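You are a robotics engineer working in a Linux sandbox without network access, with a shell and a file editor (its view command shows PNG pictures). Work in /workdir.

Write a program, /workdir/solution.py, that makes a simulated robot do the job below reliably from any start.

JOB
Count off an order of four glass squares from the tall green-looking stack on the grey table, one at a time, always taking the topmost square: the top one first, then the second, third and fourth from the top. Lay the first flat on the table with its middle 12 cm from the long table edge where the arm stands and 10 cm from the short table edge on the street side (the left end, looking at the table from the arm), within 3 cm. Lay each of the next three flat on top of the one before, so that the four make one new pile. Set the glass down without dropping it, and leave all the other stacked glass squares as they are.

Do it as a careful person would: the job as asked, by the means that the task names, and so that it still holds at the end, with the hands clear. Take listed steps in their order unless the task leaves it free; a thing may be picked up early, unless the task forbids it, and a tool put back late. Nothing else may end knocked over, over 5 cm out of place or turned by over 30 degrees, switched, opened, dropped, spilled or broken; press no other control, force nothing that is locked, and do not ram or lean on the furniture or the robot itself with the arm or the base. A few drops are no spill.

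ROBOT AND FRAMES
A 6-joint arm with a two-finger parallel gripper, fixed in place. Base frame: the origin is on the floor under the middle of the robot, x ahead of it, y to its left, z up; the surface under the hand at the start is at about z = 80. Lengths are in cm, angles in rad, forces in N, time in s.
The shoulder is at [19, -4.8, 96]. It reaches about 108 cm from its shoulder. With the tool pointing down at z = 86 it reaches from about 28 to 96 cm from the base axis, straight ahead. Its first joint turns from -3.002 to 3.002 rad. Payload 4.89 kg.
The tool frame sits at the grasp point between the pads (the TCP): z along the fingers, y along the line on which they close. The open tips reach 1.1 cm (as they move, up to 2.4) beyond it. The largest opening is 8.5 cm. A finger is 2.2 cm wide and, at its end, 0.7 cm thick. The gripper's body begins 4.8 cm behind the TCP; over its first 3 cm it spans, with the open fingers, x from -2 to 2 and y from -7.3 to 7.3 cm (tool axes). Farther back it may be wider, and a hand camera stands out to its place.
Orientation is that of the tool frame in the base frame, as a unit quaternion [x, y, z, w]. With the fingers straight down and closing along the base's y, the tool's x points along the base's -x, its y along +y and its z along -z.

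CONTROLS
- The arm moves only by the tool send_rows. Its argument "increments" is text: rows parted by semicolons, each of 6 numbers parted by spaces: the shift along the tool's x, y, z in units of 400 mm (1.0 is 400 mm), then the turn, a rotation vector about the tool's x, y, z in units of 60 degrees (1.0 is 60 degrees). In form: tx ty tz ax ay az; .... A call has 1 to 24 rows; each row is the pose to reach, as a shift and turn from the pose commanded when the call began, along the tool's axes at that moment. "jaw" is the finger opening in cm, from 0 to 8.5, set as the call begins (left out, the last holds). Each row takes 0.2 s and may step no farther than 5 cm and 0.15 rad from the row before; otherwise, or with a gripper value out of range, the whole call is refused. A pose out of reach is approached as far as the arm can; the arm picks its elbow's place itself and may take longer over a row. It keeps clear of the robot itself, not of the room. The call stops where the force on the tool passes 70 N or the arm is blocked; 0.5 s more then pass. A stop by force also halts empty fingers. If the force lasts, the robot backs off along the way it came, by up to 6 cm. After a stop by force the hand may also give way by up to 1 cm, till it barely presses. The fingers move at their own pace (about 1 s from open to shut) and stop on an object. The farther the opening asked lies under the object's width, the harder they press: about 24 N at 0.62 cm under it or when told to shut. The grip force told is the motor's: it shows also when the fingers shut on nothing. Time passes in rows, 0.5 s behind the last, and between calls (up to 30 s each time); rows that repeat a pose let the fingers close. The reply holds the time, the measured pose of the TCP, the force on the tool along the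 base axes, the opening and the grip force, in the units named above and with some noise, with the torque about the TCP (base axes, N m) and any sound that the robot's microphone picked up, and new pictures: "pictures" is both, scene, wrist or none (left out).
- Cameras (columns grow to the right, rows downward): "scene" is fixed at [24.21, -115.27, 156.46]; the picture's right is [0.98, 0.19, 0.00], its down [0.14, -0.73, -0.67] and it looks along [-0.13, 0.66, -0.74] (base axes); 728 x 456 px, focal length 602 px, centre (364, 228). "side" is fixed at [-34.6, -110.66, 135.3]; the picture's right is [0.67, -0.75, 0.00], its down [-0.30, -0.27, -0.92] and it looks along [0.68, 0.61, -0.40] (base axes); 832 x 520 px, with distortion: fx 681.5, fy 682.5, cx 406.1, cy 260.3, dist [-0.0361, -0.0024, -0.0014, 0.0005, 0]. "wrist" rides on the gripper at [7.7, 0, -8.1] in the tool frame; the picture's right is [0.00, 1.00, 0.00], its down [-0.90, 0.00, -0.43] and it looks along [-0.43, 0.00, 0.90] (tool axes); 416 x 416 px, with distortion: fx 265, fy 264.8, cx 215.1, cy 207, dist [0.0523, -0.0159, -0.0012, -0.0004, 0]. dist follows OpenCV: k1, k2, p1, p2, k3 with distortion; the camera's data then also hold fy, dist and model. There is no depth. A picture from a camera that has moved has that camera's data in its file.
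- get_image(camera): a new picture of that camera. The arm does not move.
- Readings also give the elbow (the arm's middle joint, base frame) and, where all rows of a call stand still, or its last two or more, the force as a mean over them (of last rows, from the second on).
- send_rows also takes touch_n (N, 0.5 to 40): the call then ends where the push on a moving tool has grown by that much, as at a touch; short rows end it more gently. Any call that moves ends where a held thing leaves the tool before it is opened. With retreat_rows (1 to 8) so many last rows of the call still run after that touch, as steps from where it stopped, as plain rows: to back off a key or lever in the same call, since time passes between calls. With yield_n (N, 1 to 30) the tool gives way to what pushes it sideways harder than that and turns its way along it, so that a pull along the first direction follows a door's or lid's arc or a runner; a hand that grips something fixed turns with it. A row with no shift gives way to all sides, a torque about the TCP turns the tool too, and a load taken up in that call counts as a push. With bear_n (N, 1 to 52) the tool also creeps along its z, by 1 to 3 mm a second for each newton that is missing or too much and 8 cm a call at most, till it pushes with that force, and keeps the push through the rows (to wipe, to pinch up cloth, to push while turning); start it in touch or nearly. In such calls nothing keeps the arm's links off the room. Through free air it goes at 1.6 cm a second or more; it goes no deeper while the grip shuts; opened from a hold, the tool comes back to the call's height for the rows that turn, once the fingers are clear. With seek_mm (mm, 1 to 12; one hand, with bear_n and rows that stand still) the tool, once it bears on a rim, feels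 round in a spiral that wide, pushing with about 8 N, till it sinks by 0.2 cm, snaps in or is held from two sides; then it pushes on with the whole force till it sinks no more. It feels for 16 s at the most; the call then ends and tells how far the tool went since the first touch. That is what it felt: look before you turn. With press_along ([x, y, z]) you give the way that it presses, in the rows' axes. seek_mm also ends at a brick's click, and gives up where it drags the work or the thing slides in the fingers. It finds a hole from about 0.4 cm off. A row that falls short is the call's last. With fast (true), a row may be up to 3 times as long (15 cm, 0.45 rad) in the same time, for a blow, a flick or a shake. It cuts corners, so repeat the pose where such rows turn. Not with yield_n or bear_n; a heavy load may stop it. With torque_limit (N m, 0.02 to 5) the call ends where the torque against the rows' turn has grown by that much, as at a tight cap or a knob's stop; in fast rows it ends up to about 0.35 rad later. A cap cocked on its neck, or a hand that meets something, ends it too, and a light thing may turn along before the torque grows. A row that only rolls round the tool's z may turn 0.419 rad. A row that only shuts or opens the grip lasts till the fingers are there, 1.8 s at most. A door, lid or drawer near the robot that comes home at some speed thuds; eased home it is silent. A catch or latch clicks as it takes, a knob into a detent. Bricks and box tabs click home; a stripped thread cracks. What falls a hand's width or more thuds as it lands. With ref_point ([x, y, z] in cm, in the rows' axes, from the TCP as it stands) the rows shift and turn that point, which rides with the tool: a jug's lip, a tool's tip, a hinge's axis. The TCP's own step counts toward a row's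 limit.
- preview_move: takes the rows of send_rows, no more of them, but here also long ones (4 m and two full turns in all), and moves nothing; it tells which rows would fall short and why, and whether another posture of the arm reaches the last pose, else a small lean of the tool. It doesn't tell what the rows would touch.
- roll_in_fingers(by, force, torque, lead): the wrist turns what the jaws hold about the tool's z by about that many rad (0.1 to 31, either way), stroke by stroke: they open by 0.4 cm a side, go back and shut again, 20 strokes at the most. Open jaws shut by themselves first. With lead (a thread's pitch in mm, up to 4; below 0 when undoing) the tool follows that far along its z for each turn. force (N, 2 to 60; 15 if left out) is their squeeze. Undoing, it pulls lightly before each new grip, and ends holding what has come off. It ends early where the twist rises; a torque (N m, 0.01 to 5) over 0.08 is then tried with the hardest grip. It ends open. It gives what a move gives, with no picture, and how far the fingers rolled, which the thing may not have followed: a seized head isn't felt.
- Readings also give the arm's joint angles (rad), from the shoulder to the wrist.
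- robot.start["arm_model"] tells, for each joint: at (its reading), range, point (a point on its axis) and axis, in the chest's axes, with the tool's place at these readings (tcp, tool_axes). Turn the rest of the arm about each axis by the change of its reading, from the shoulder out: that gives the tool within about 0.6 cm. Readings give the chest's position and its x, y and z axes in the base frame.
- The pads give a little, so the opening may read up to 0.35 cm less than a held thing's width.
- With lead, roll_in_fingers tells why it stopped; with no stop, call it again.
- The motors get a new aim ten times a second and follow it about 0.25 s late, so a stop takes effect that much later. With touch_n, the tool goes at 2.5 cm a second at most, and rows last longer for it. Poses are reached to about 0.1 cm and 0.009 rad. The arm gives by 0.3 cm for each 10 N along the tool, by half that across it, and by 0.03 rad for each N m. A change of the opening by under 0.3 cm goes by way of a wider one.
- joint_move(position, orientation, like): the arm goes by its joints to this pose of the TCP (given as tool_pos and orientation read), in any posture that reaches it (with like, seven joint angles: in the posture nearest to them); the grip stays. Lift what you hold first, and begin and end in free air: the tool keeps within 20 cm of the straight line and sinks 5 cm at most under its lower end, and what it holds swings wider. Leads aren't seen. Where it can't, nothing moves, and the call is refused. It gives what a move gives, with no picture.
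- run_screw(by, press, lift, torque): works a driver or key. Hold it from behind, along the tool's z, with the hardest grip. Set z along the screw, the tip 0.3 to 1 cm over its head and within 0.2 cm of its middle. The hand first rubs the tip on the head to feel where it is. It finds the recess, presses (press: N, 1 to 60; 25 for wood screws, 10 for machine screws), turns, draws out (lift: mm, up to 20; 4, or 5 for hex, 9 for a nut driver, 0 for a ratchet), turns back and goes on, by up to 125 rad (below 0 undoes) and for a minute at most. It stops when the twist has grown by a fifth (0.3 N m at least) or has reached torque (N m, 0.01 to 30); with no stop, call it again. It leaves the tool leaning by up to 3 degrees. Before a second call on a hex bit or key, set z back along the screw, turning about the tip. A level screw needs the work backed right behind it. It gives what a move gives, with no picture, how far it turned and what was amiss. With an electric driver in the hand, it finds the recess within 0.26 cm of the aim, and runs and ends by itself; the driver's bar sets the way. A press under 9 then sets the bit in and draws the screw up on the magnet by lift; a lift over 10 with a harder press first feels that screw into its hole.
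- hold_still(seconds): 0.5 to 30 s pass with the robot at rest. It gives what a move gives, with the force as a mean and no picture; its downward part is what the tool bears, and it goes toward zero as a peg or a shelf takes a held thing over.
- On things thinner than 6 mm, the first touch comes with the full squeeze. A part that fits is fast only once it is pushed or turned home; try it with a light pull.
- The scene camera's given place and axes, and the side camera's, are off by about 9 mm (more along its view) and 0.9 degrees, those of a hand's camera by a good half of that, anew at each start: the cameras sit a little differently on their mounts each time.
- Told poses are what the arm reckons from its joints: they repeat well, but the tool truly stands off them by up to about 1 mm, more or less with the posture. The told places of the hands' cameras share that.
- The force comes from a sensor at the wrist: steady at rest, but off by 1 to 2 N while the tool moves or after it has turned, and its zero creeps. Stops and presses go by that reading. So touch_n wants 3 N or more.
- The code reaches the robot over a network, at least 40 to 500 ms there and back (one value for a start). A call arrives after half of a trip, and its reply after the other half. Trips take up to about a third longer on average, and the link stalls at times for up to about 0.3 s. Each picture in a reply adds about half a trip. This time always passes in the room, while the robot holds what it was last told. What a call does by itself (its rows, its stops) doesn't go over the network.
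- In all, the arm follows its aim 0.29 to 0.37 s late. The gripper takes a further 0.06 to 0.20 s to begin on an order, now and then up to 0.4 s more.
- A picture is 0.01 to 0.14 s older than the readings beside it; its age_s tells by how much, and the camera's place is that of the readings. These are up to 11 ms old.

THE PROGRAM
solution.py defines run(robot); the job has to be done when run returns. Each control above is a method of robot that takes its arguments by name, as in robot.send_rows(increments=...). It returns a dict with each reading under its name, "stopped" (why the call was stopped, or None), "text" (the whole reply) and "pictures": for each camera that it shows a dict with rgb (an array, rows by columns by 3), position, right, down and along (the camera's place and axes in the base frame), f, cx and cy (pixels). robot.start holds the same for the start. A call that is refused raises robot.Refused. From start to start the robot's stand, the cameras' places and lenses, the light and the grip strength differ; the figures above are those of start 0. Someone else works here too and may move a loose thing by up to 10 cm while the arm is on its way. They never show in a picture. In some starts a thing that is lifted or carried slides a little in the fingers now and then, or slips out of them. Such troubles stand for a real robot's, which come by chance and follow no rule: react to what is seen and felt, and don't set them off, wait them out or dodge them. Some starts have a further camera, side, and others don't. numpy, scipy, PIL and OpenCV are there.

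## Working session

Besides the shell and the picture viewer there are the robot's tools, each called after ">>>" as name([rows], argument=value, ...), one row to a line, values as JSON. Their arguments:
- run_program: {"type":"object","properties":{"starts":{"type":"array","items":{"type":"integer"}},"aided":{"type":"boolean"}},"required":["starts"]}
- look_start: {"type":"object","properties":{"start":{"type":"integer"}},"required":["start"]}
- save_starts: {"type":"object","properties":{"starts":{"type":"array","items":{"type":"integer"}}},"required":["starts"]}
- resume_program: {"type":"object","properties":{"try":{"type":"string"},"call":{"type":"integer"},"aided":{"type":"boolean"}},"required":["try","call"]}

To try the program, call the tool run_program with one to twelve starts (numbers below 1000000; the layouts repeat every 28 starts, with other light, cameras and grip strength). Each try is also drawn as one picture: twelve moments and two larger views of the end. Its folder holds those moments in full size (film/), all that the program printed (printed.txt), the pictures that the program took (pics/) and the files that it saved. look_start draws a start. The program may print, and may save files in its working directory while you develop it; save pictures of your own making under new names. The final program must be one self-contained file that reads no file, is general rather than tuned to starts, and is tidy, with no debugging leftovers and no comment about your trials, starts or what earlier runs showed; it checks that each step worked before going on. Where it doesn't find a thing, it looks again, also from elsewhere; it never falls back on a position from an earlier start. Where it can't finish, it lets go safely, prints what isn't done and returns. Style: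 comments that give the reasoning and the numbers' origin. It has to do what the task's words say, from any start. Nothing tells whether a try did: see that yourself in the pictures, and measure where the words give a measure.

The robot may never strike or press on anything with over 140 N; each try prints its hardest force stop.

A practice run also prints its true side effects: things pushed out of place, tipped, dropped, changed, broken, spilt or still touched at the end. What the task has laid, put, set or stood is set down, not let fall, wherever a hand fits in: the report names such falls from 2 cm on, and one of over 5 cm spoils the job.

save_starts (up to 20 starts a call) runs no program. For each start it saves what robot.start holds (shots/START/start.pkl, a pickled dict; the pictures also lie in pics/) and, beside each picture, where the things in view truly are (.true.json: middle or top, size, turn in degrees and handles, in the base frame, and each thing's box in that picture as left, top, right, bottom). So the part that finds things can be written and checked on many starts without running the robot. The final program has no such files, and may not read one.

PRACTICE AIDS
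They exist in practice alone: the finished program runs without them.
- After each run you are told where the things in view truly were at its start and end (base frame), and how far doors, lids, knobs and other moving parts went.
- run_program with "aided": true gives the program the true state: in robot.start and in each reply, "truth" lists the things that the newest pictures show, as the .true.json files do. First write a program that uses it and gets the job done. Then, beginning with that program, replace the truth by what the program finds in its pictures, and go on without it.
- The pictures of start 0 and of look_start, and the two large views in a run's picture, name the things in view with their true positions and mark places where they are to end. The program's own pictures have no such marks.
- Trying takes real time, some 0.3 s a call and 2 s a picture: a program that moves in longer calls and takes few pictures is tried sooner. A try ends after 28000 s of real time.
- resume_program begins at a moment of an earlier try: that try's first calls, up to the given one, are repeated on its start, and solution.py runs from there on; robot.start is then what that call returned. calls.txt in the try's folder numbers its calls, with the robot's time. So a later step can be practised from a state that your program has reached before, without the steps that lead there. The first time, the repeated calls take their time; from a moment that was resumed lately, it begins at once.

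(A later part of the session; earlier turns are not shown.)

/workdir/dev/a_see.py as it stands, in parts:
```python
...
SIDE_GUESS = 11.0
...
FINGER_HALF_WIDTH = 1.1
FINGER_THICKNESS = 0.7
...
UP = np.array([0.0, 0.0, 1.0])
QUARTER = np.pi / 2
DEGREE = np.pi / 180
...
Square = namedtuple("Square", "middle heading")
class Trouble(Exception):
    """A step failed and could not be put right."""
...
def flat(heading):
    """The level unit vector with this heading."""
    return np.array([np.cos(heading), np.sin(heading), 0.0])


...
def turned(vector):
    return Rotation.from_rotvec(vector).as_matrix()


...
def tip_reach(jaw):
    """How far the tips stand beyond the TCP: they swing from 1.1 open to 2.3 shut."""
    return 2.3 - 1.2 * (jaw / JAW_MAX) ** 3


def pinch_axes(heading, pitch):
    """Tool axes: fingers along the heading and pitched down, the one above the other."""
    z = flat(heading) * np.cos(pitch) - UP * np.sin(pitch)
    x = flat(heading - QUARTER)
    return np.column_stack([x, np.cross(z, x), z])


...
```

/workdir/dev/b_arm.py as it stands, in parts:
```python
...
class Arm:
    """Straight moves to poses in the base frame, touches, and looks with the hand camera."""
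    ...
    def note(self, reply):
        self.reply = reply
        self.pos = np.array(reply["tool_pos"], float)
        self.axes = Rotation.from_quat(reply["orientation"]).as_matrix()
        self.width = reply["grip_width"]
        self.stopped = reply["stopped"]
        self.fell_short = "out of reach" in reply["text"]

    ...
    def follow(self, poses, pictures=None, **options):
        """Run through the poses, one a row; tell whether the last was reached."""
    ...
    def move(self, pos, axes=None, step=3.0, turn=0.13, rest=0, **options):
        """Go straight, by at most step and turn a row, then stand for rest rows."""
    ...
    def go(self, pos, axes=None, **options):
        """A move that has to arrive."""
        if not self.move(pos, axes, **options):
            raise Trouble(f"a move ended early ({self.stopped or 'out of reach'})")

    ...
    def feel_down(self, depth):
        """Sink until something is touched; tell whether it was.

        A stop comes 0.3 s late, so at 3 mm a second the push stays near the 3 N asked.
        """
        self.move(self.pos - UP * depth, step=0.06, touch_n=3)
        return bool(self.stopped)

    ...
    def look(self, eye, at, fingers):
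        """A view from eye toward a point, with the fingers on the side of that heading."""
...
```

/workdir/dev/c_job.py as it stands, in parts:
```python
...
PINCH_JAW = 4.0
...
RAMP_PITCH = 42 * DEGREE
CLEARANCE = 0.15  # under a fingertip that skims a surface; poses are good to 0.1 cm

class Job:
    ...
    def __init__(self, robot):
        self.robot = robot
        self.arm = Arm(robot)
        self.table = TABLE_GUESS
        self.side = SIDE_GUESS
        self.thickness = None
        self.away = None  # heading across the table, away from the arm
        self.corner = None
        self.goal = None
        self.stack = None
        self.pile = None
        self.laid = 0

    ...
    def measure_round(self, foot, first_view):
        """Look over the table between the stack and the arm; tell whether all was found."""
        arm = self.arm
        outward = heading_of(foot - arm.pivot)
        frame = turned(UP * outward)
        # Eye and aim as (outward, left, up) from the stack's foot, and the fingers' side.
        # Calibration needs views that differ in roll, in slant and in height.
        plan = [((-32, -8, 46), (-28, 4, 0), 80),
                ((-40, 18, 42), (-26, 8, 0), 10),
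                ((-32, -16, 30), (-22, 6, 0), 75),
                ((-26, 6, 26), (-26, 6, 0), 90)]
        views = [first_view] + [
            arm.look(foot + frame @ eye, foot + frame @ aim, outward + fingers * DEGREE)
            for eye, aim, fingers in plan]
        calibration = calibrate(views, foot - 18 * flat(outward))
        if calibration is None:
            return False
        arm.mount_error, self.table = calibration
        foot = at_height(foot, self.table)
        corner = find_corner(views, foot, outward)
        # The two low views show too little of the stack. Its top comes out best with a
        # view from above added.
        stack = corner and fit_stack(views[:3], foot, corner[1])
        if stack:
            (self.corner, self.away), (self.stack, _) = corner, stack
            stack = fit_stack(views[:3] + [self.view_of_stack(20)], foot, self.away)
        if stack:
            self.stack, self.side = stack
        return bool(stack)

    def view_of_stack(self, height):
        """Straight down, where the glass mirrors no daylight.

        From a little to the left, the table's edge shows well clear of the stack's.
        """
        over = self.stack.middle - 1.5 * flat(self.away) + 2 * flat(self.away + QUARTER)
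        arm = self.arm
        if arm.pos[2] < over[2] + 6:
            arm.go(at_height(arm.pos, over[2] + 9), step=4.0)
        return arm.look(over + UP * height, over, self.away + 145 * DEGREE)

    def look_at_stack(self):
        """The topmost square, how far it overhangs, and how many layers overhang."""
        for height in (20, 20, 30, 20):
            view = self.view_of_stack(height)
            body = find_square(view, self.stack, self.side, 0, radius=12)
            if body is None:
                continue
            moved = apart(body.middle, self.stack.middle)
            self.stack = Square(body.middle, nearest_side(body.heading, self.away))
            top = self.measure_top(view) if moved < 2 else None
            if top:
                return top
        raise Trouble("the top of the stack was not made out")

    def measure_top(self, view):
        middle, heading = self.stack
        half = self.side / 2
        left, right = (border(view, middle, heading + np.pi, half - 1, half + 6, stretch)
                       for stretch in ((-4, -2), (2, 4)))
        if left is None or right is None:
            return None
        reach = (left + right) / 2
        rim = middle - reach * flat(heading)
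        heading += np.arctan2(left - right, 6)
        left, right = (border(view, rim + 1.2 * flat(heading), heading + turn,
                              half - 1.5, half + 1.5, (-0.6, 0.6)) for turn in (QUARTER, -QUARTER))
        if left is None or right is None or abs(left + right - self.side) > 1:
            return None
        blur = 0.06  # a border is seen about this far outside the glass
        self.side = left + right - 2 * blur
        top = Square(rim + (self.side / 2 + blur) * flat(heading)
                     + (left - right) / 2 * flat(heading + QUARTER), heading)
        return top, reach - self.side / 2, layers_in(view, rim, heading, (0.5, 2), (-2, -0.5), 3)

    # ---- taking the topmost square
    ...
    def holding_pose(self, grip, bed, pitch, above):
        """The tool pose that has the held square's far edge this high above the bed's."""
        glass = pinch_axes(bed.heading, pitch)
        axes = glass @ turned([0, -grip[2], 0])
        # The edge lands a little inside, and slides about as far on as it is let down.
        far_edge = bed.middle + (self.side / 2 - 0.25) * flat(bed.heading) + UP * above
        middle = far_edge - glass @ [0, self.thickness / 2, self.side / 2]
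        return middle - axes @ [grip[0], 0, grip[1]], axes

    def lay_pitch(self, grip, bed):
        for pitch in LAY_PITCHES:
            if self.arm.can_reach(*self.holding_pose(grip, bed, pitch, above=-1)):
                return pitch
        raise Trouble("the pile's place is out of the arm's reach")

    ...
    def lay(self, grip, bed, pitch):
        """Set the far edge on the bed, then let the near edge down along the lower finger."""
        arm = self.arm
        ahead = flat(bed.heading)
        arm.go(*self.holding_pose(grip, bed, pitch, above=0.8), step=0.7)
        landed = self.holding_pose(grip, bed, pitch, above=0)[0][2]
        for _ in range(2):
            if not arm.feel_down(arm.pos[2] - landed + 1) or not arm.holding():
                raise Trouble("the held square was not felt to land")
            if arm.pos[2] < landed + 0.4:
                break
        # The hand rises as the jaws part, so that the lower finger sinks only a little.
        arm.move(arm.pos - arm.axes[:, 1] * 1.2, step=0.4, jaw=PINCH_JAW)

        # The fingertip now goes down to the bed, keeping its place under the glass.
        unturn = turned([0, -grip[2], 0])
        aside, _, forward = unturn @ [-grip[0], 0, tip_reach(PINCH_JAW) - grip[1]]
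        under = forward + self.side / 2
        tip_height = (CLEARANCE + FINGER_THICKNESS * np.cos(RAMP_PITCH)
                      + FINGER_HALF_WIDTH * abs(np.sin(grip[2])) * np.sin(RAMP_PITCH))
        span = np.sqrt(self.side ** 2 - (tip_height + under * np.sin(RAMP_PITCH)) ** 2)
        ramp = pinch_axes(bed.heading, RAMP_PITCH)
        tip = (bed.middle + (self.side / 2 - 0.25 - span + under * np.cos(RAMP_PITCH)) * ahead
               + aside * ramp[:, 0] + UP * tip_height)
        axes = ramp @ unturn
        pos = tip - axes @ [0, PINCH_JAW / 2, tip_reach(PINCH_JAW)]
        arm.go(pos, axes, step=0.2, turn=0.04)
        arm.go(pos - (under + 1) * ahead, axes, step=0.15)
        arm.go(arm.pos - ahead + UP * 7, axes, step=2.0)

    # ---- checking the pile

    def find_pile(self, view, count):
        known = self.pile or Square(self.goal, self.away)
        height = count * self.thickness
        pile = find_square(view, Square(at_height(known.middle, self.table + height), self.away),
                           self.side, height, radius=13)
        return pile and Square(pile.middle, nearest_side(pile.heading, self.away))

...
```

View /workdir/dev/o.png

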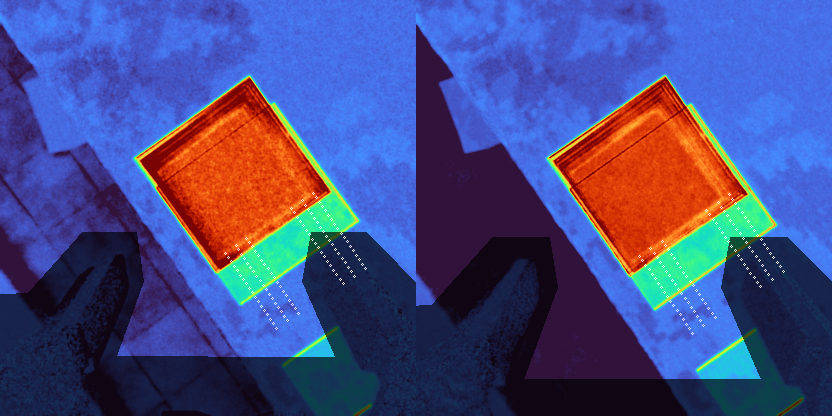

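```bash
cd /workdir && for s in 10 12 14 15 17; do echo == $s; grep -E "^(fit_held|lay |shove|pile_in|push_back|look_at_stack)" runs/008_start$s/trace.txt | sed -e 's/(, //' -e 's/, ,.*) ->/ ->/' | cut -c1-110; done
```

```text
== 10
look_at_stack () -> (([ 21.52 -82.61  97.49], -1.56), -0.00, 3.72)
look_at_stack () -> (([ 21.44 -79.46  97.6 ], -1.54), 3.08, 1.10)
fit_held [ 23.6  -47.73  88.94] -> [-0.01  5.53  0.  ]
lay [0.   5.49 0.  ], ([ 23.49 -52.11  80.04], -1.57), 0.49) -> None
look_at_stack () -> (([ 21.43 -82.59  97.1 ], -1.57), 0.02, 3.68)
look_at_stack () -> (([ 21.43 -79.48  97.13], -1.55), 2.60, 1.08)
fit_held [ 23.46 -48.06  89.55] -> [0.04 6.07 0.01]
pile_in_place ) -> True
lay [0.   5.95 0.  ], ([ 23.5  -52.72  80.54], -1.57), 0.49) -> None
shove [ 23.31 -60.2   81.04], 1.56, 2.65) -> None
look_at_stack () -> (([ 21.6  -82.32  96.63], -1.56), -0.02, 3.72)
look_at_stack () -> (([ 21.69 -79.09  96.64], -1.54), 3.06, 1.10)
fit_held [ 23.43 -47.79  89.89] -> [0.06 5.49 0.01]
pile_in_place ) -> True
lay [0.   5.49 0.  ], ([ 23.44 -52.06  81.04], -1.58), 0.49) -> None
shove [ 23.19 -59.37  81.54], 1.55, 1.88) -> None
look_at_stack () -> (([ 21.5  -82.34  96.14], -1.56), -0.08, 3.73)
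look_at_stack () -> (([ 21.34 -79.07  96.17], -1.56), 2.84, 1.08)
fit_held [ 23.3  -47.44  90.52] -> [-0.01  5.8  -0.  ]
pile_in_place ) -> True
lay [0.   5.73 0.  ], ([ 23.31 -52.06  81.54], -1.58), 0.49) -> None
shove [ 23.4  -59.66  82.04], 1.57, 2.08) -> None
== 12
look_at_stack () -> (([ 31.38 -82.5   97.18], -1.56), 0.02, 3.34)
look_at_stack () -> (([ 31.39 -79.18  97.46], -1.54), 3.28, 1.09)
fit_held [ 33.52 -48.11  88.83] -> [-0.05  5.52  0.  ]
lay [0.   5.33 0.  ], ([ 33.55 -52.33  79.96], -1.60), 0.49) -> None
look_at_stack () -> (([ 31.3  -82.45  96.91], -1.56), -0.04, 3.36)
look_at_stack () -> (([ 31.24 -79.11  97.  ], -1.56), 2.80, 1.05)
fit_held [ 33.8  -48.15  89.46] -> [-0.09  5.97  0.  ]
pile_in_place ) -> True
lay [0.   5.73 0.  ], ([ 33.58 -52.69  80.51], -1.60), 0.49) -> None
shove [ 33.29 -60.03  80.94], 1.52, 2.27) -> None
look_at_stack () -> (([ 31.47 -82.17  96.51], -1.56), -0.00, 3.39)
look_at_stack () -> (([ 31.61 -78.8   96.5 ], -1.55), 3.12, 1.05)
fit_held [ 34.01 -47.92  89.75] -> [0.09 5.57 0.02]
pile_in_place ) -> True
lay [0.   5.41 0.  ], ([ 33.68 -52.15  80.94], -1.63), 0.49) -> None
look_at_stack () -> (([ 31.37 -82.09  96.01], -1.56), -0.06, 3.37)
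look_at_stack () -> (([ 31.25 -78.61  96.02], -1.56), 3.10, 1.06)
fit_held [ 33.81 -47.85  90.16] -> [-0.05  5.6   0.  ]
pile_in_place ) -> False
fit_held [ 33.91 -47.84  90.18] -> [-0.08  5.74  0.  ]
pile_in_place ) -> True
lay [0.   5.43 0.  ], ([ 33.65 -52.12  81.43], -1.64), 0.49) -> None
== 14
look_at_stack () -> (([ 26.57 -82.49  97.04], -1.56), -0.00, 3.23)
look_at_stack () -> (([ 26.59 -79.08  97.47], -1.56), 3.30, 1.04)
fit_held [ 28.73 -48.05  88.74] -> [-0.    5.39 -0.02]
lay [0.   5.26 0.  ], ([ 28.7  -52.29  79.97], -1.57), 0.49) -> None
look_at_stack () -> (([ 26.47 -82.39  96.98], -1.57), 0.04, 3.20)
look_at_stack () -> (([ 26.48 -78.95  96.99], -1.57), 3.02, 1.03)
fit_held [ 28.72 -48.25  89.24] -> [ 0.01  5.71 -0.01]
pile_in_place ) -> True
lay [0.   5.44 0.  ], ([ 28.71 -52.59  80.46], -1.57), 0.49) -> None
shove [ 28.79 -47.23  80.95], 4.70, 1.12) -> None
shove [ 28.6  -60.14  80.95], 1.55, 2.49) -> None
look_at_stack () -> (([ 26.61 -82.09  96.5 ], -1.57), 0.02, 3.20)
look_at_stack () -> (([ 26.8  -78.72  96.53], -1.58), 3.24, 1.03)
fit_held [ 28.9  -47.98  89.64] -> [ 0.13  5.51 -0.  ]
pile_in_place ) -> True
lay [0.   5.24 0.  ], ([ 28.79 -52.16  80.95], -1.59), 0.49) -> None
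shove [ 28.59 -58.97  81.44], 1.55, 1.52) -> None
look_at_stack () -> (([ 26.52 -82.08  96.04], -1.56), -0.06, 3.20)
look_at_stack () -> (([ 26.51 -78.67  96.06], -1.57), 3.16, 1.04)
fit_held [ 28.86 -47.74  90.17] -> [ 0.08  5.39 -0.01]
pile_in_place ) -> True
lay [0.   5.28 0.  ], ([ 28.75 -51.95  81.44], -1.59), 0.49) -> None
== 15
look_at_stack () -> (([ 21.62 -82.52  97.38], -1.55), -0.00, 3.31)
look_at_stack () -> (([ 21.45 -79.19  97.47], -1.54), 3.16, 1.05)
fit_held [ 23.67 -47.78  88.79] -> [-0.01  5.43  0.01]
lay [0.  5.4 0. ], ([ 23.76 -52.    79.99], -1.55), 0.49) -> None
look_at_stack () -> (([ 21.53 -82.43  96.98], -1.56), 0.04, 3.29)
look_at_stack () -> (([ 21.44 -79.19  96.99], -1.52), 2.76, 1.05)
fit_held [ 23.74 -47.6   89.48] -> [0.07 5.91 0.02]
pile_in_place ) -> True
lay [0.   5.82 0.  ], ([ 23.9  -52.22  80.48], -1.55), 0.49) -> None
look_at_stack () -> (([ 21.67 -82.16  96.5 ], -1.57), -0.00, 3.26)
look_at_stack () -> (([ 21.6  -78.77  96.52], -1.56), 3.10, 1.04)
fit_held [ 23.74 -48.65  89.8 ] -> [0.03 5.55 0.  ]
pile_in_place ) -> True
lay [0.   5.44 0.  ], ([ 23.78 -52.96  80.97], -1.57), 0.49) -> None
shove [ 23.82 -59.6   81.46], 1.57, 1.16) -> None
look_at_stack () -> (([ 21.62 -82.06  96.03], -1.56), -0.08, 3.31)
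look_at_stack () -> (([ 21.54 -78.81  96.05], -1.54), 2.80, 1.05)
fit_held [ 23.69 -48.4   90.51] -> [0.06 5.87 0.02]
pile_in_place ) -> True
lay [0.   5.78 0.  ], ([ 23.74 -53.02  81.46], -1.56), 0.49) -> None
shove [ 23.79 -59.51  81.95], 1.59, 0.96) -> None
== 17
look_at_stack () -> (([ 31.53 -82.62  97.49], -1.56), -0.00, 3.45)
look_at_stack () -> (([ 31.46 -79.37  97.61], -1.54), 3.16, 1.09)
fit_held [ 33.65 -47.57  88.9 ] -> [0.01 5.53 0.  ]
lay [0.   5.42 0.  ], ([ 33.55 -51.87  80.08], -1.58), 0.49) -> None
look_at_stack () -> (([ 31.48 -82.58  97.11], -1.56), -0.00, 3.43)
look_at_stack () -> (([ 31.42 -79.55  97.15], -1.56), 2.42, 1.06)
look_at_stack () -> (([ 31.58 -78.74  97.16], -1.53), 3.32, 1.10)
fit_held [ 33.67 -47.93  89.3 ] -> [0.2  5.38 0.03]
pile_in_place ) -> True
lay [0.   5.34 0.  ], ([ 33.52 -52.08  80.58], -1.59), 0.49) -> None
look_at_stack () -> (([ 31.54 -82.18  96.66], -1.57), -0.00, 3.56)
look_at_stack () -> (([ 31.54 -78.96  96.68], -1.55), 3.02, 1.11)
fit_held [ 33.54 -48.25  89.87] -> [-0.02  5.62 -0.  ]
pile_in_place ) -> True
lay [0.   5.54 0.  ], ([ 33.31 -52.61  81.08], -1.62), 0.49) -> None
look_at_stack () -> (([ 31.47 -82.19  96.18], -1.56), -0.12, 3.50)
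look_at_stack () -> (([ 31.4  -78.91  96.2 ], -1.57), 2.86, 1.06)
fit_held [ 33.53 -48.03  90.55] -> [0.07 5.74 0.  ]
pile_in_place ) -> True
lay [0.  5.7 0. ], ([ 33.29 -52.52  81.58], -1.62), 0.49) -> None
```

```bash
cd /workdir && grep -A9 "^fit_held" runs/008_start15/trace.txt | grep -E "^   #" | cut -c1-110; grep -B1 -A1 "layers_in.*7.50" runs/008_start15/trace.txt | cut -c1-120
```

```text
   #39 101.3 [23.75, -47.75, 86.14] F [1.1, 0.7, -1.8] w 0.47 {}   
   #40 106.1 [23.73, -47.69, 85.22] F [-0.2, -0.9, -1.1] w 0.5 {'touch_n': 3} stopped in row 20: the force on 
   #41 107.8 [23.71, -48.31, 86.21] F [0.3, 0.4, 0.0] w 4.0 {'jaw': 4.0}   
   #42 111.5 [23.73, -47.86, 83.64] F [-0.2, 0.1, -0.2] w 4.0 {}   
   #43 116.8 [23.62, -44.66, 83.63] F [0.2, 0.1, 1.3] w 4.0 {}   
   #44 118.5 [23.59, -43.69, 90.58] F [0.4, 0.1, -0.1] w 4.0 {}   
   #45 121.4 [27.23, -52.02, 92.36] F [1.9, 0.9, 1.3] w 8.53 {'jaw': 8.5, 'pictures': 'wrist'}   
   #70 179.1 [23.83, -47.54, 86.76] F [0.6, 0.0, -0.4] w 0.47 {}   
   #71 183.4 [23.82, -47.55, 86.0] F [0.5, -1.2, -0.9] w 0.5 {'touch_n': 3} stopped in row 18: the force on th
   #72 185.2 [23.81, -48.16, 87.01] F [0.5, 0.2, -1.2] w 4.0 {'jaw': 4.0}   
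   #73 189.1 [23.85, -47.79, 84.11] F [0.0, 0.2, -0.5] w 4.0 {}   
   #74 194.0 [23.73, -44.93, 84.13] F [0.8, -0.1, -0.1] w 4.0 {}   
   #75 195.8 [23.71, -43.91, 91.1] F [0.9, 0.7, 0.1] w 4.0 {}   
   #101 259.4 [23.74, -48.66, 87.11] F [0.8, 1.0, -1.7] w 0.47 {}   
   #102 263.8 [23.77, -48.66, 86.27] F [-0.7, -0.1, -1.0] w 0.5 {'touch_n': 3} stopped in row 18: the force on
   #103 265.5 [23.78, -49.28, 87.3] F [-0.1, 0.2, -1.1] w 4.0 {'jaw': 4.0}   
   #104 269.2 [23.73, -48.79, 84.55] F [-0.3, 0.2, -0.1] w 4.0 {}   
   #105 274.3 [23.81, -45.65, 84.62] F [0.0, -0.2, 0.5] w 4.0 {}   
   #106 276.0 [23.72, -44.62, 91.57] F [-0.8, 0.1, -0.3] w 4.0 {}   
   #138 355.2 [23.68, -48.39, 87.82] F [0.4, 0.7, -1.3] w 0.47 {}   
   #139 359.7 [23.72, -48.39, 86.85] F [0.2, 0.4, -0.1] w 0.5 {'touch_n': 3} stopped in row 19: the force on t
   #140 361.2 [23.75, -48.95, 87.89] F [1.0, -0.4, -1.7] w 4.0 {'jaw': 4.0}   
   #141 365.1 [23.72, -48.57, 85.14] F [0.6, 0.3, -0.6] w 4.0 {}   
   #142 370.0 [23.7, -45.73, 85.08] F [0.8, -0.5, 0.2] w 4.0 {}   
   #143 371.7 [23.7, -44.74, 92.07] F [1.2, -0.1, -0.7] w 4.0 {}   
settle_square (, ([ 23.85 -52.28  80.48], -1.55), 10.92, 0.49) -> ([ 23.9  -52.22  80.48], -1.55)
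layers_in (, [ 23.9  -52.22  80.48], -1.55, (-3, 3), (7.50, 9.50), 3) -> 0.44
check_pile (, 1) -> None
--
settle_square (, ([ 23.76 -53.07  80.97], -1.55), 10.96, 0.98) -> ([ 23.78 -52.96  80.97], -1.57)
layers_in (, [ 23.78 -52.96  80.97], -1.57, (-3, 3), (7.50, 9.50), 3) -> 1.55
check_pile (, 2) -> None
--
settle_square (, ([ 23.72 -53.12  81.46], -1.55), 10.88, 1.47) -> ([ 23.74 -53.02  81.46], -1.56)
layers_in (, [ 23.74 -53.02  81.46], -1.56, (-3, 3), (7.50, 9.50), 3) -> 2.51
check_pile (, 3) -> None
--
settle_square (, ([ 23.72 -53.12  81.95], -1.55), 10.96, 1.96) -> ([ 23.62 -53.08  81.95], -1.55)
layers_in (, [ 23.62 -53.08  81.95], -1.55, (-3, 3), (7.50, 9.50), 3) -> 3.31
check_pile (, 4) -> None
```

```bash
cd /workdir && grep -n -B2 -A9 "^pile_in_place" runs/008_start10/trace.txt | head -14 | cut -c1-130; head -3 runs/008_start10/calls.txt | cut -c1-200; sed -n 66,78p runs/008_start10/calls.txt | cut -c1-120; grep calibrate runs/008_start10/trace.txt; head -c 1500 dev/exp3.py
```

```text
97-fit_held (, [ 23.46 -48.06  89.55], , [0.   5.95 0.  ], 10.89, 0.50) -> [0.04 6.07 0.01]
98-settle_square (, ([ 23.5  -52.72  80.54], -1.57), 10.89, 0.50) -> ([ 23.49 -52.67  80.54], -1.57)
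99:pile_in_place (, ) -> True
100-   #67 169.0 [23.4, -48.02, 86.9] F [-0.7, -0.5, -2.4] w 0.48 {}   
101-   #68 173.4 [23.42, -48.0, 86.13] F [0.1, 0.1, -0.4] w 0.48 {'touch_n': 3} stopped in row 18: the force on the tool changed b
102-   #69 175.0 [23.41, -48.52, 87.18] F [0.1, 0.6, -0.3] w 3.99 {'jaw': 4.0}   
103-   #70 179.1 [23.52, -48.18, 84.17] F [0.1, 0.2, -0.5] w 3.99 {}   
104-   #71 183.7 [23.46, -45.48, 84.12] F [0.0, -0.1, -0.6] w 3.99 {}   
105-   #72 185.4 [23.52, -44.41, 91.14] F [0.1, 0.4, -0.7] w 3.99 {}   
106-lay (, [0.   5.95 0.  ], ([ 23.5  -52.72  80.54], -1.57), 0.49) -> None
107-   #73 188.2 [26.97, -52.67, 92.34] F [-0.4, -0.7, -2.3] w 8.52 {'jaw': 8.5, 'pictures': 'wrist'}   
108-settle_square (, ([ 23.4  -54.83  81.04], -1.57), 10.89, 1.00) -> ([ 23.36 -54.71  81.04], -1.58)
--
154-fit_held (, [ 23.43 -47.79  89.89], , [0.   5.49 0.  ], 10.89, 0.50) -> [0.06 5.49 0.01]
1 1.8 s send_rows
2 5.0 s send_rows
3 7.8 s send_rows
66 167.1 s send_rows
67 169.0 s send_rows
68 173.4 s send_rows
69 175.0 s send_rows
70 179.1 s send_rows
71 183.7 s send_rows
72 185.4 s send_rows
73 188.2 s send_rows
74 192.0 s send_rows
75 197.7 s send_rows
76 199.1 s send_rows
77 202.1 s send_rows
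78 203.2 s send_rows
calibrate (, [ 19.31 -68.44  80.  ]) -> ([ 0.13 -0.02  1.02  0.    0.   -0.  ], 80.04)
def run(robot):
    a=Arm(robot)
    try: main(a,robot)
    finally: a.dump()
def near(a,g,n=4):
    L=[t for t in a.r['truth'] if 'centre' in t and np.hypot(*(np.array(t['centre'])-g)[:2])<14]
    print('      ',' | '.join('%s %d %s'%(t['centre'],t['yaw'],t.get('tilt')) for t in sorted(L,key=lambda t:-t['centre'][2])[:n]))
    return np.array(max(L,key=lambda t:t['centre'][2])['centre']) if L else None
def main(a,robot):
    T=robot.start['truth']
    c=np.array([t for t in T if t['name'].startswith('top')][0]['centre'])
    g=np.array([t for t in T if 'corner' in t['name']][0]['top'])+[3,4,0]
    w=robot.start['pictures']['wrist']
    mp=a.R.T@(w['position']-a.p);mR=a.R.T@np.c_[w['right'],w['down'],w['along']]
    print('mount',mp,mR[:,2],w['f'])
    def view(eye,at,psi,tag):
        z=np.array(at,float)-eye;z/=np.linalg.norm(z);d=np.array([np.cos(np.radians(psi)),np.sin(np.radians(psi)),0])
        x=np.cross(d,z);x/=np.linalg.norm(x);R=Rotation.from_matrix(np.c_[x,np.cross(z,x),z]@mR.T).as_matrix()
        a.move(eye-R@mp,R,jaw=8.5,hold=1,step=4,pictures='wrist')['tag']=tag
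        if a.r['stopped'] or np.linalg.norm(a.p-eye+R@mp)>.5: a.say(tag+' SHORT')
    f=c*[1,1,0]+[0,0,80]
    view(f+[0,32,48],f+[0,28,0],0,'o0')
    view(f+[10,42,42],f+[2,26,0],-70,'o1')
    view(f+[-16,28,40],f+[0,24,0],0,'o2')
    view(f+[6,14,44],f+[0,22,0],55,'o3')
    print(robot.preview_move(increments='0 0 0.1 0 0 0; 2 0 0 0 0 0'))
    for k in range(4):
        view(c+[0,0,20],c,55,'top');a.
```

```bash
cd /workdir && cat > dev/x_lay.py <<'E'

def mk(robot):
    arm=Arm.__new__(Arm);arm.robot=robot;arm.note(robot.start);return arm
def tr(arm,tag):
    L=[t for t in arm.reply.get('truth',[]) if 'centre' in t and t['centre'][2]<90 and t['centre'][1]>-68 and t['centre'][0]>0]
    print(tag,arm.reply['time_s'],' | '.join('%s t%s'%(t['centre'],t.get('tilt')) for t in sorted(L,key=lambda t:-t['centre'][2])[:2]))
def run(robot):
    arm=mk(robot);side=10.89;grip=np.array([0,5.95,0]);bed=Square(np.array([23.5,-52.72,80.54]),-1.57);ahead=flat(bed.heading)
    P=dict(pictures='wrist')
    arm.move(arm.pos,**P);tr(arm,'landed')
    arm.move(arm.pos - arm.axes[:, 1] * 1.2, step=0.4, jaw=PINCH_JAW,**P);tr(arm,'open')
    arm.move(arm.pos,rest=8,**P);tr(arm,'wait')
    unturn = turned([0, -grip[2], 0])
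    aside, _, forward = unturn @ [-grip[0], 0, tip_reach(PINCH_JAW) - grip[1]]
    under = forward + side / 2
    tip_height = (CLEARANCE + FINGER_THICKNESS * np.cos(RAMP_PITCH))
    span = np.sqrt(side ** 2 - (tip_height + under * np.sin(RAMP_PITCH)) ** 2)
    ramp = pinch_axes(bed.heading, RAMP_PITCH)
    tip = (bed.middle + (side / 2 - 0.25 - span + under * np.cos(RAMP_PITCH)) * ahead + aside * ramp[:, 0] + UP * tip_height)
    axes = ramp @ unturn
    pos = tip - axes @ [0, PINCH_JAW / 2, tip_reach(PINCH_JAW)]
    p0,R0=arm.pos,arm.axes;sp=Rotation.from_matrix(axes@R0.T).as_rotvec()
    for s in (1/3,2/3,1):
        arm.go(p0+(pos-p0)*s,turned(sp*s)@R0,step=0.2,turn=0.04,**P);tr(arm,'down%.1f'%s)
    arm.move(arm.pos,rest=8,**P);tr(arm,'wait')
    for s in (1/4,2/4,3/4,1):
        arm.go(pos - (under + 1)*s * ahead, axes, step=0.15,**P);tr(arm,'out%.2f'%s)
    arm.go(arm.pos - ahead + UP * 7, axes, step=2.0)
E
cat dev/a_see.py dev/b_arm.py dev/c_job.py dev/x_lay.py > solution.py
```

```text
(no output)
```

>>> resume_program(try="008_start10", call=68, aided=true)

```text
start 10: the program ran to its end; ended at 198 s after 12 calls; force stops 0; side effects: none; picture: runs/009_start10/film.png
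truly, at the start (base frame, cm): top square of the stack middle [21.6, -82.5, 97.3], turned -179.0 degrees; cutting table street corner top [21.0, -56.0, 80.0], turned 180.0 degrees; stacked glass square middle [21.5, -82.7, 96.8], turned -180.0 degrees; stacked glass square middle [21.7, -82.4, 96.3], turned -180.0 degrees; stacked glass square middle [21.6, -82.4, 95.8], turned 180.0 degrees
truly, at the end (base frame, cm): top square of the stack middle [23.5, -52.7, 80.2], turned -180.0 degrees; cutting table street corner top [21.0, -56.0, 80.0], turned 180.0 degrees; stacked glass square middle [23.4, -54.7, 80.7], turned 179.0 degrees; stacked glass square middle [21.6, -82.2, 96.4], turned -180.0 degrees; stacked glass square middle [21.5, -82.3, 95.9], turned 180.0 degrees; stacked glass square middle [21.6, -81.9, 90.4], turned -179.0 degrees; stacked glass square middle [21.5, -81.9, 89.9], turned -179.0 degrees; stacked glass square middle [21.5, -81.9, 89.0], turned -179.0 degrees; stacked glass square middle [21.5, -82.0, 91.9], turned -178.0 degrees; stacked glass square middle [21.4, -82.0, 92.4], turned -179.0 degrees; stacked glass square middle [21.5, -82.1, 91.4], turned 180.0 degrees; stacked glass square middle [21.4, -82.0, 89.4], turned -179.0 degrees; stacked glass square middle [21.4, -82.1, 90.9], turned -180.0 degrees; stacked glass square middle [21.5, -82.0, 93.9], turned -179.0 degrees; stacked glass square middle [21.5, -82.1, 93.4], turned -179.0 degrees; tenth square from the top of the stack middle [21.5, -82.2, 92.9], turned -179.0 degrees
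landed 174.4 [23.4, -53.4, 83.3] t28 | [23.5, -52.7, 80.2] t0
open 176.0 [23.4, -53.2, 83.0] t25 | [23.5, -52.7, 80.2] t0
wait 178.8 [23.4, -53.2, 83.0] t25 | [23.5, -52.7, 80.2] t0
down0.3 181.0 [23.4, -54.7, 80.7] t0 | [23.5, -52.7, 80.2] t0
down0.7 182.9 [23.4, -54.7, 80.7] t0 | [23.5, -52.7, 80.2] t0
down1.0 185.1 [23.4, -54.7, 80.7] t0 | [23.5, -52.7, 80.2] t0
wait 187.9 [23.4, -54.7, 80.7] t0 | [23.5, -52.7, 80.2] t0
out0.25 189.9 [23.4, -54.7, 80.7] t0 | [23.5, -52.7, 80.2] t0
out0.50 191.8 [23.4, -54.7, 80.7] t0 | [23.5, -52.7, 80.2] t0
out0.75 193.6 [23.4, -54.7, 80.7] t0 | [23.5, -52.7, 80.2] t0
out1.00 195.8 [23.4, -54.7, 80.7] t0 | [23.5, -52.7, 80.2] t0
```

```bash
cd /workdir && python - <<'E'
p='dev/x_lay.py';s=open(p).read()
s=s.replace("    arm.move(arm.pos,**P);tr(arm,'landed')","    arm.go(arm.pos-0.95*ahead);arm.feel_down(1.8);arm.move(arm.pos,**P);tr(arm,'landed')").replace("side / 2 - 0.25 - span","side / 2 - 1.2 - span")
open(p,'w').write(s)
E
cat dev/a_see.py dev/b_arm.py dev/c_job.py dev/x_lay.py > solution.py
```

```text
(no output)
```

>>> resume_program(try="008_start10", call=67, aided=true)

```text
start 10: the program ran to its end; ended at 199 s after 14 calls; force stops 0; side effects: none; picture: runs/010_start10/film.png
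truly, at the start (base frame, cm): top square of the stack middle [21.6, -82.5, 97.3], turned -179.0 degrees; cutting table street corner top [21.0, -56.0, 80.0], turned 180.0 degrees; stacked glass square middle [21.5, -82.7, 96.8], turned -180.0 degrees; stacked glass square middle [21.7, -82.4, 96.3], turned -180.0 degrees; stacked glass square middle [21.6, -82.4, 95.8], turned 180.0 degrees
truly, at the end (base frame, cm): top square of the stack middle [23.5, -52.7, 80.2], turned -180.0 degrees; cutting table street corner top [21.0, -56.0, 80.0], turned 180.0 degrees; stacked glass square middle [23.5, -52.6, 80.7], turned -180.0 degrees; stacked glass square middle [21.6, -82.2, 96.4], turned -180.0 degrees; stacked glass square middle [21.5, -82.3, 95.9], turned 180.0 degrees; stacked glass square middle [21.6, -81.9, 90.4], turned -179.0 degrees; stacked glass square middle [21.5, -81.9, 89.9], turned -179.0 degrees; stacked glass square middle [21.5, -81.9, 89.0], turned -179.0 degrees; stacked glass square middle [21.5, -82.0, 91.9], turned -178.0 degrees; stacked glass square middle [21.4, -82.0, 92.4], turned -179.0 degrees; stacked glass square middle [21.5, -82.1, 91.4], turned 180.0 degrees; stacked glass square middle [21.4, -82.0, 89.4], turned -179.0 degrees; stacked glass square middle [21.4, -82.1, 90.9], turned -180.0 degrees; stacked glass square middle [21.5, -82.0, 93.9], turned -179.0 degrees; stacked glass square middle [21.5, -82.1, 93.4], turned -179.0 degrees; tenth square from the top of the stack middle [21.5, -82.2, 92.9], turned -179.0 degrees
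landed 175.5 [23.5, -52.4, 83.2] t28 | [23.5, -52.7, 80.2] t0
open 177.1 [23.5, -52.3, 83.0] t24 | [23.5, -52.7, 80.2] t0
wait 179.8 [23.5, -52.3, 83.0] t24 | [23.5, -52.7, 80.2] t0
down0.3 182.0 [23.5, -52.4, 82.5] t19 | [23.5, -52.7, 80.2] t0
down0.7 184.2 [23.5, -52.4, 81.9] t12 | [23.5, -52.7, 80.2] t0
down1.0 186.2 [23.5, -52.4, 81.3] t6 | [23.5, -52.7, 80.2] t0
wait 189.0 [23.5, -52.4, 81.3] t6 | [23.5, -52.7, 80.2] t0
out0.25 190.9 [23.5, -52.6, 80.7] t0 | [23.5, -52.7, 80.2] t0
out0.50 192.9 [23.5, -52.6, 80.7] t0 | [23.5, -52.7, 80.2] t0
out0.75 194.9 [23.5, -52.6, 80.7] t0 | [23.5, -52.7, 80.2] t0
out1.00 196.9 [23.5, -52.6, 80.7] t0 | [23.5, -52.7, 80.2] t0
```

```bash
cd /workdir && python - <<'E'
p='dev/x_lay.py';s=open(p).read()
a=s.index("    p0,R0=");b=s.index("    arm.move(arm.pos,rest=8,**P);tr(arm,'wait')\n    for s in (1/4")
s=s[:a]+'''    far=bed.middle+(side/2-1.1)*ahead
    def pose(h,pitch):
        R=pinch_axes(bed.heading,pitch)
        return far-np.sqrt(side**2-h*h)*ahead+UP*h-R@[0,PINCH_JAW/2,tip_reach(PINCH_JAW)-under],R
    h0=(arm.pos+arm.axes@[0,PINCH_JAW/2,tip_reach(PINCH_JAW)-under])[2]-bed.middle[2]
    h1=tip_height+under*np.sin(RAMP_PITCH);print(h0,h1,pose(h0,28*DEGREE)[0],arm.pos)
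    hs=np.linspace(h0,h1,13)[1:]
    for k in range(2):
        arm.follow([pose(h,28*DEGREE) for h in hs[6*k:6*k+6]],**P);tr(arm,'down%d'%k)
    arm.follow([pose(h1,p*DEGREE) for p in np.linspace(28,42,8)[1:]],**P);tr(arm,'turn')
    pos=arm.pos
'''+s[b:]
s=s.replace("(1/4,2/4,3/4,1)","(.15,.3,.45,.6,1)")
open(p,'w').write(s)
E
cat dev/a_see.py dev/b_arm.py dev/c_job.py dev/x_lay.py > solution.py
```

```text
(no output)
```

>>> resume_program(try="008_start10", call=67, aided=true)

```text
start 10: the program ran to its end; ended at 200 s after 15 calls; force stops 0; side effects: none; picture: runs/011_start10/film.png
truly, at the start (base frame, cm): top square of the stack middle [21.6, -82.5, 97.3], turned -179.0 degrees; cutting table street corner top [21.0, -56.0, 80.0], turned 180.0 degrees; stacked glass square middle [21.5, -82.7, 96.8], turned -180.0 degrees; stacked glass square middle [21.7, -82.4, 96.3], turned -180.0 degrees; stacked glass square middle [21.6, -82.4, 95.8], turned 180.0 degrees
truly, at the end (base frame, cm): top square of the stack middle [23.5, -52.7, 80.2], turned -180.0 degrees; cutting table street corner top [21.0, -56.0, 80.0], turned 180.0 degrees; stacked glass square middle [23.5, -52.5, 80.7], turned -180.0 degrees; stacked glass square middle [21.6, -82.2, 96.4], turned -180.0 degrees; stacked glass square middle [21.5, -82.3, 95.9], turned 180.0 degrees; stacked glass square middle [21.6, -81.9, 90.4], turned -179.0 degrees; stacked glass square middle [21.5, -81.9, 89.9], turned -179.0 degrees; stacked glass square middle [21.5, -81.9, 89.0], turned -179.0 degrees; stacked glass square middle [21.5, -82.0, 91.9], turned -178.0 degrees; stacked glass square middle [21.4, -82.0, 92.4], turned -179.0 degrees;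 stacked glass square middle [21.5, -82.1, 91.4], turned 180.0 degrees; stacked glass square middle [21.4, -82.0, 89.4], turned -179.0 degrees; stacked glass square middle [21.4, -82.1, 90.9], turned -180.0 degrees; stacked glass square middle [21.5, -82.0, 93.9], turned -179.0 degrees; stacked glass square middle [21.5, -82.1, 93.4], turned -179.0 degrees; tenth square from the top of the stack middle [21.5, -82.2, 92.9], turned -179.0 degrees
landed 175.3 [23.5, -52.4, 83.3] t28 | [23.5, -52.7, 80.2] t0
open 176.9 [23.5, -52.3, 83.0] t24 | [23.5, -52.7, 80.2] t0
wait 179.7 [23.5, -52.3, 83.0] t24 | [23.5, -52.7, 80.2] t0
4.626146785782083 1.7876120365725923 [ 23.49600205 -47.69951339  87.16912511] [ 23.43 -47.55  87.17]
down0 181.9 [23.5, -52.2, 82.3] t16 | [23.5, -52.7, 80.2] t0
down1 184.1 [23.5, -52.2, 81.6] t9 | [23.5, -52.7, 80.2] t0
turn 186.5 [23.5, -52.3, 81.3] t6 | [23.5, -52.7, 80.2] t0
wait 189.2 [23.5, -52.4, 81.3] t6 | [23.5, -52.7, 80.2] t0
out0.15 190.8 [23.5, -52.3, 81.1] t4 | [23.5, -52.7, 80.2] t0
out0.30 192.4 [23.5, -52.5, 80.7] t0 | [23.5, -52.7, 80.2] t0
out0.45 194.1 [23.5, -52.5, 80.7] t0 | [23.5, -52.7, 80.2] t0
out0.60 195.7 [23.5, -52.5, 80.7] t0 | [23.5, -52.7, 80.2] t0
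out1.00 198.1 [23.5, -52.5, 80.7] t0 | [23.5, -52.7, 80.2] t0
```

```bash
cd /workdir && grep -h "^fit_stack" runs/008_start*/trace.txt | awk 'NR%2==0{print $NF}' | tr '\n' ' '; python - <<'E'
p='dev/c_job.py';s=open(p).read()
def rep(a,b):
    global s
    assert s.count(a)==1,a
    s=s.replace(a,b)
rep('''CLEARANCE = 0.15''','''# The far edge slides up to 1 cm on while the near one is let down. It lands that much
# inside, for past the rim of the square beneath it would run off and the glass fall.
INSET = 1.2
CLEARANCE = 0.15''')
rep('''        From a little to the left, the table's edge shows well clear of the stack's.
        """
        over = self.stack.middle - 1.5 * flat(self.away) + 2 * flat(self.away + QUARTER)
''','''        From the near left, the rims show against bare table, and clear of the fingers.
        """
        over = self.stack.middle - 3.5 * flat(self.away) + 2 * flat(self.away + QUARTER)
        fingers = self.away + 145 * DEGREE
''')
rep("return arm.look(over + UP * height, over, self.away + 145 * DEGREE)","return arm.look(over + UP * height, over + 2 * flat(fingers), fingers)")
rep("[self.view_of_stack(20)]","[self.view_of_stack(22)]")
rep("for height in (20, 20, 30, 20):","for height in (22, 22, 32, 22):")
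rep("half - 1, half + 6, stretch","half - 1, half + 5, stretch")
rep('''        if left is None or right is None or abs(left + right - self.side) > 1:
            return None
        blur = 0.06  # a border is seen about this far outside the glass
        self.side = left + right - 2 * blur
''','''        blur = 0.06  # a border is seen about this far outside the glass
        if left is None or right is None or abs(left + right - 2 * blur - self.side) > 0.6:
            return None
        self.widths.append(left + right - 2 * blur)
        self.side = np.median(self.widths)
''')
rep('''        self.side = SIDE_GUESS
''','''        self.side = SIDE_GUESS
        self.widths = []  # every measurement of the side so far
''')
rep('''        # The edge lands a little inside, and slides about as far on as it is let down.
        far_edge = bed.middle + (self.side / 2 - 0.25) * flat(bed.heading) + UP * above
''','''        far_edge = bed.middle + (self.side / 2 - INSET) * flat(bed.heading) + UP * above
''')
a=s.index("        # The fingertip now goes down to the bed");b=s.index("    # ---- checking the pile")
s=s[:a]+'''        # The square now hinges on its far edge, and its near edge lies on the lower pad.
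        hinge = bed.middle + (self.side / 2 - INSET) * ahead
        tip = np.array([0, PINCH_JAW / 2, tip_reach(PINCH_JAW)])
        unturn = turned([0, -grip[2], 0])
        aside, _, under = unturn @ [-grip[0], 0, tip[2] - grip[1]] + [0, 0, self.side / 2]

        def bearing(height, slope):
            frame = pinch_axes(bed.heading, slope)
            near_edge = hinge - np.sqrt(self.side ** 2 - height ** 2) * ahead + UP * height
            return near_edge + frame @ ([aside, 0, under] - unturn @ tip), frame @ unturn

        high = (arm.pos + arm.axes @ (tip - [0, 0, under]) - hinge)[2]
        low = (CLEARANCE + FINGER_THICKNESS * np.cos(RAMP_PITCH)
               + (under + FINGER_HALF_WIDTH * abs(np.sin(grip[2]))) * np.sin(RAMP_PITCH))
        # The finger steepens into a ramp only at the bottom, where sliding does no harm.
        poses = [bearing(height, pitch) for height in np.linspace(high, low, 13)]
        poses += [bearing(low, slope) for slope in np.linspace(pitch, RAMP_PITCH, 8)]
        if not arm.follow(poses):
            raise Trouble("the square's near edge could not be let down")
        pos, axes = poses[-1]
        arm.go(pos - (under + 1) * ahead, axes, step=0.15)
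        arm.go(arm.pos - ahead + UP * 7, axes, step=2.0)

'''+s[b:]
rep("pitch, above=-1)):","pitch, above=-2)):")
open(p,'w').write(s)
E
cat dev/a_see.py dev/b_arm.py dev/c_job.py dev/z_log.py > solution.py && python -c "import ast;ast.parse(open('solution.py').read())"; ls runs/008_start10
```

```text
10.85) 10.86) 10.80) 10.88) 10.92) 10.88) 10.90) 10.89) calls.txt
film
film.png
log.pkl
pics
printed.txt
solution.py
trace.txt
```

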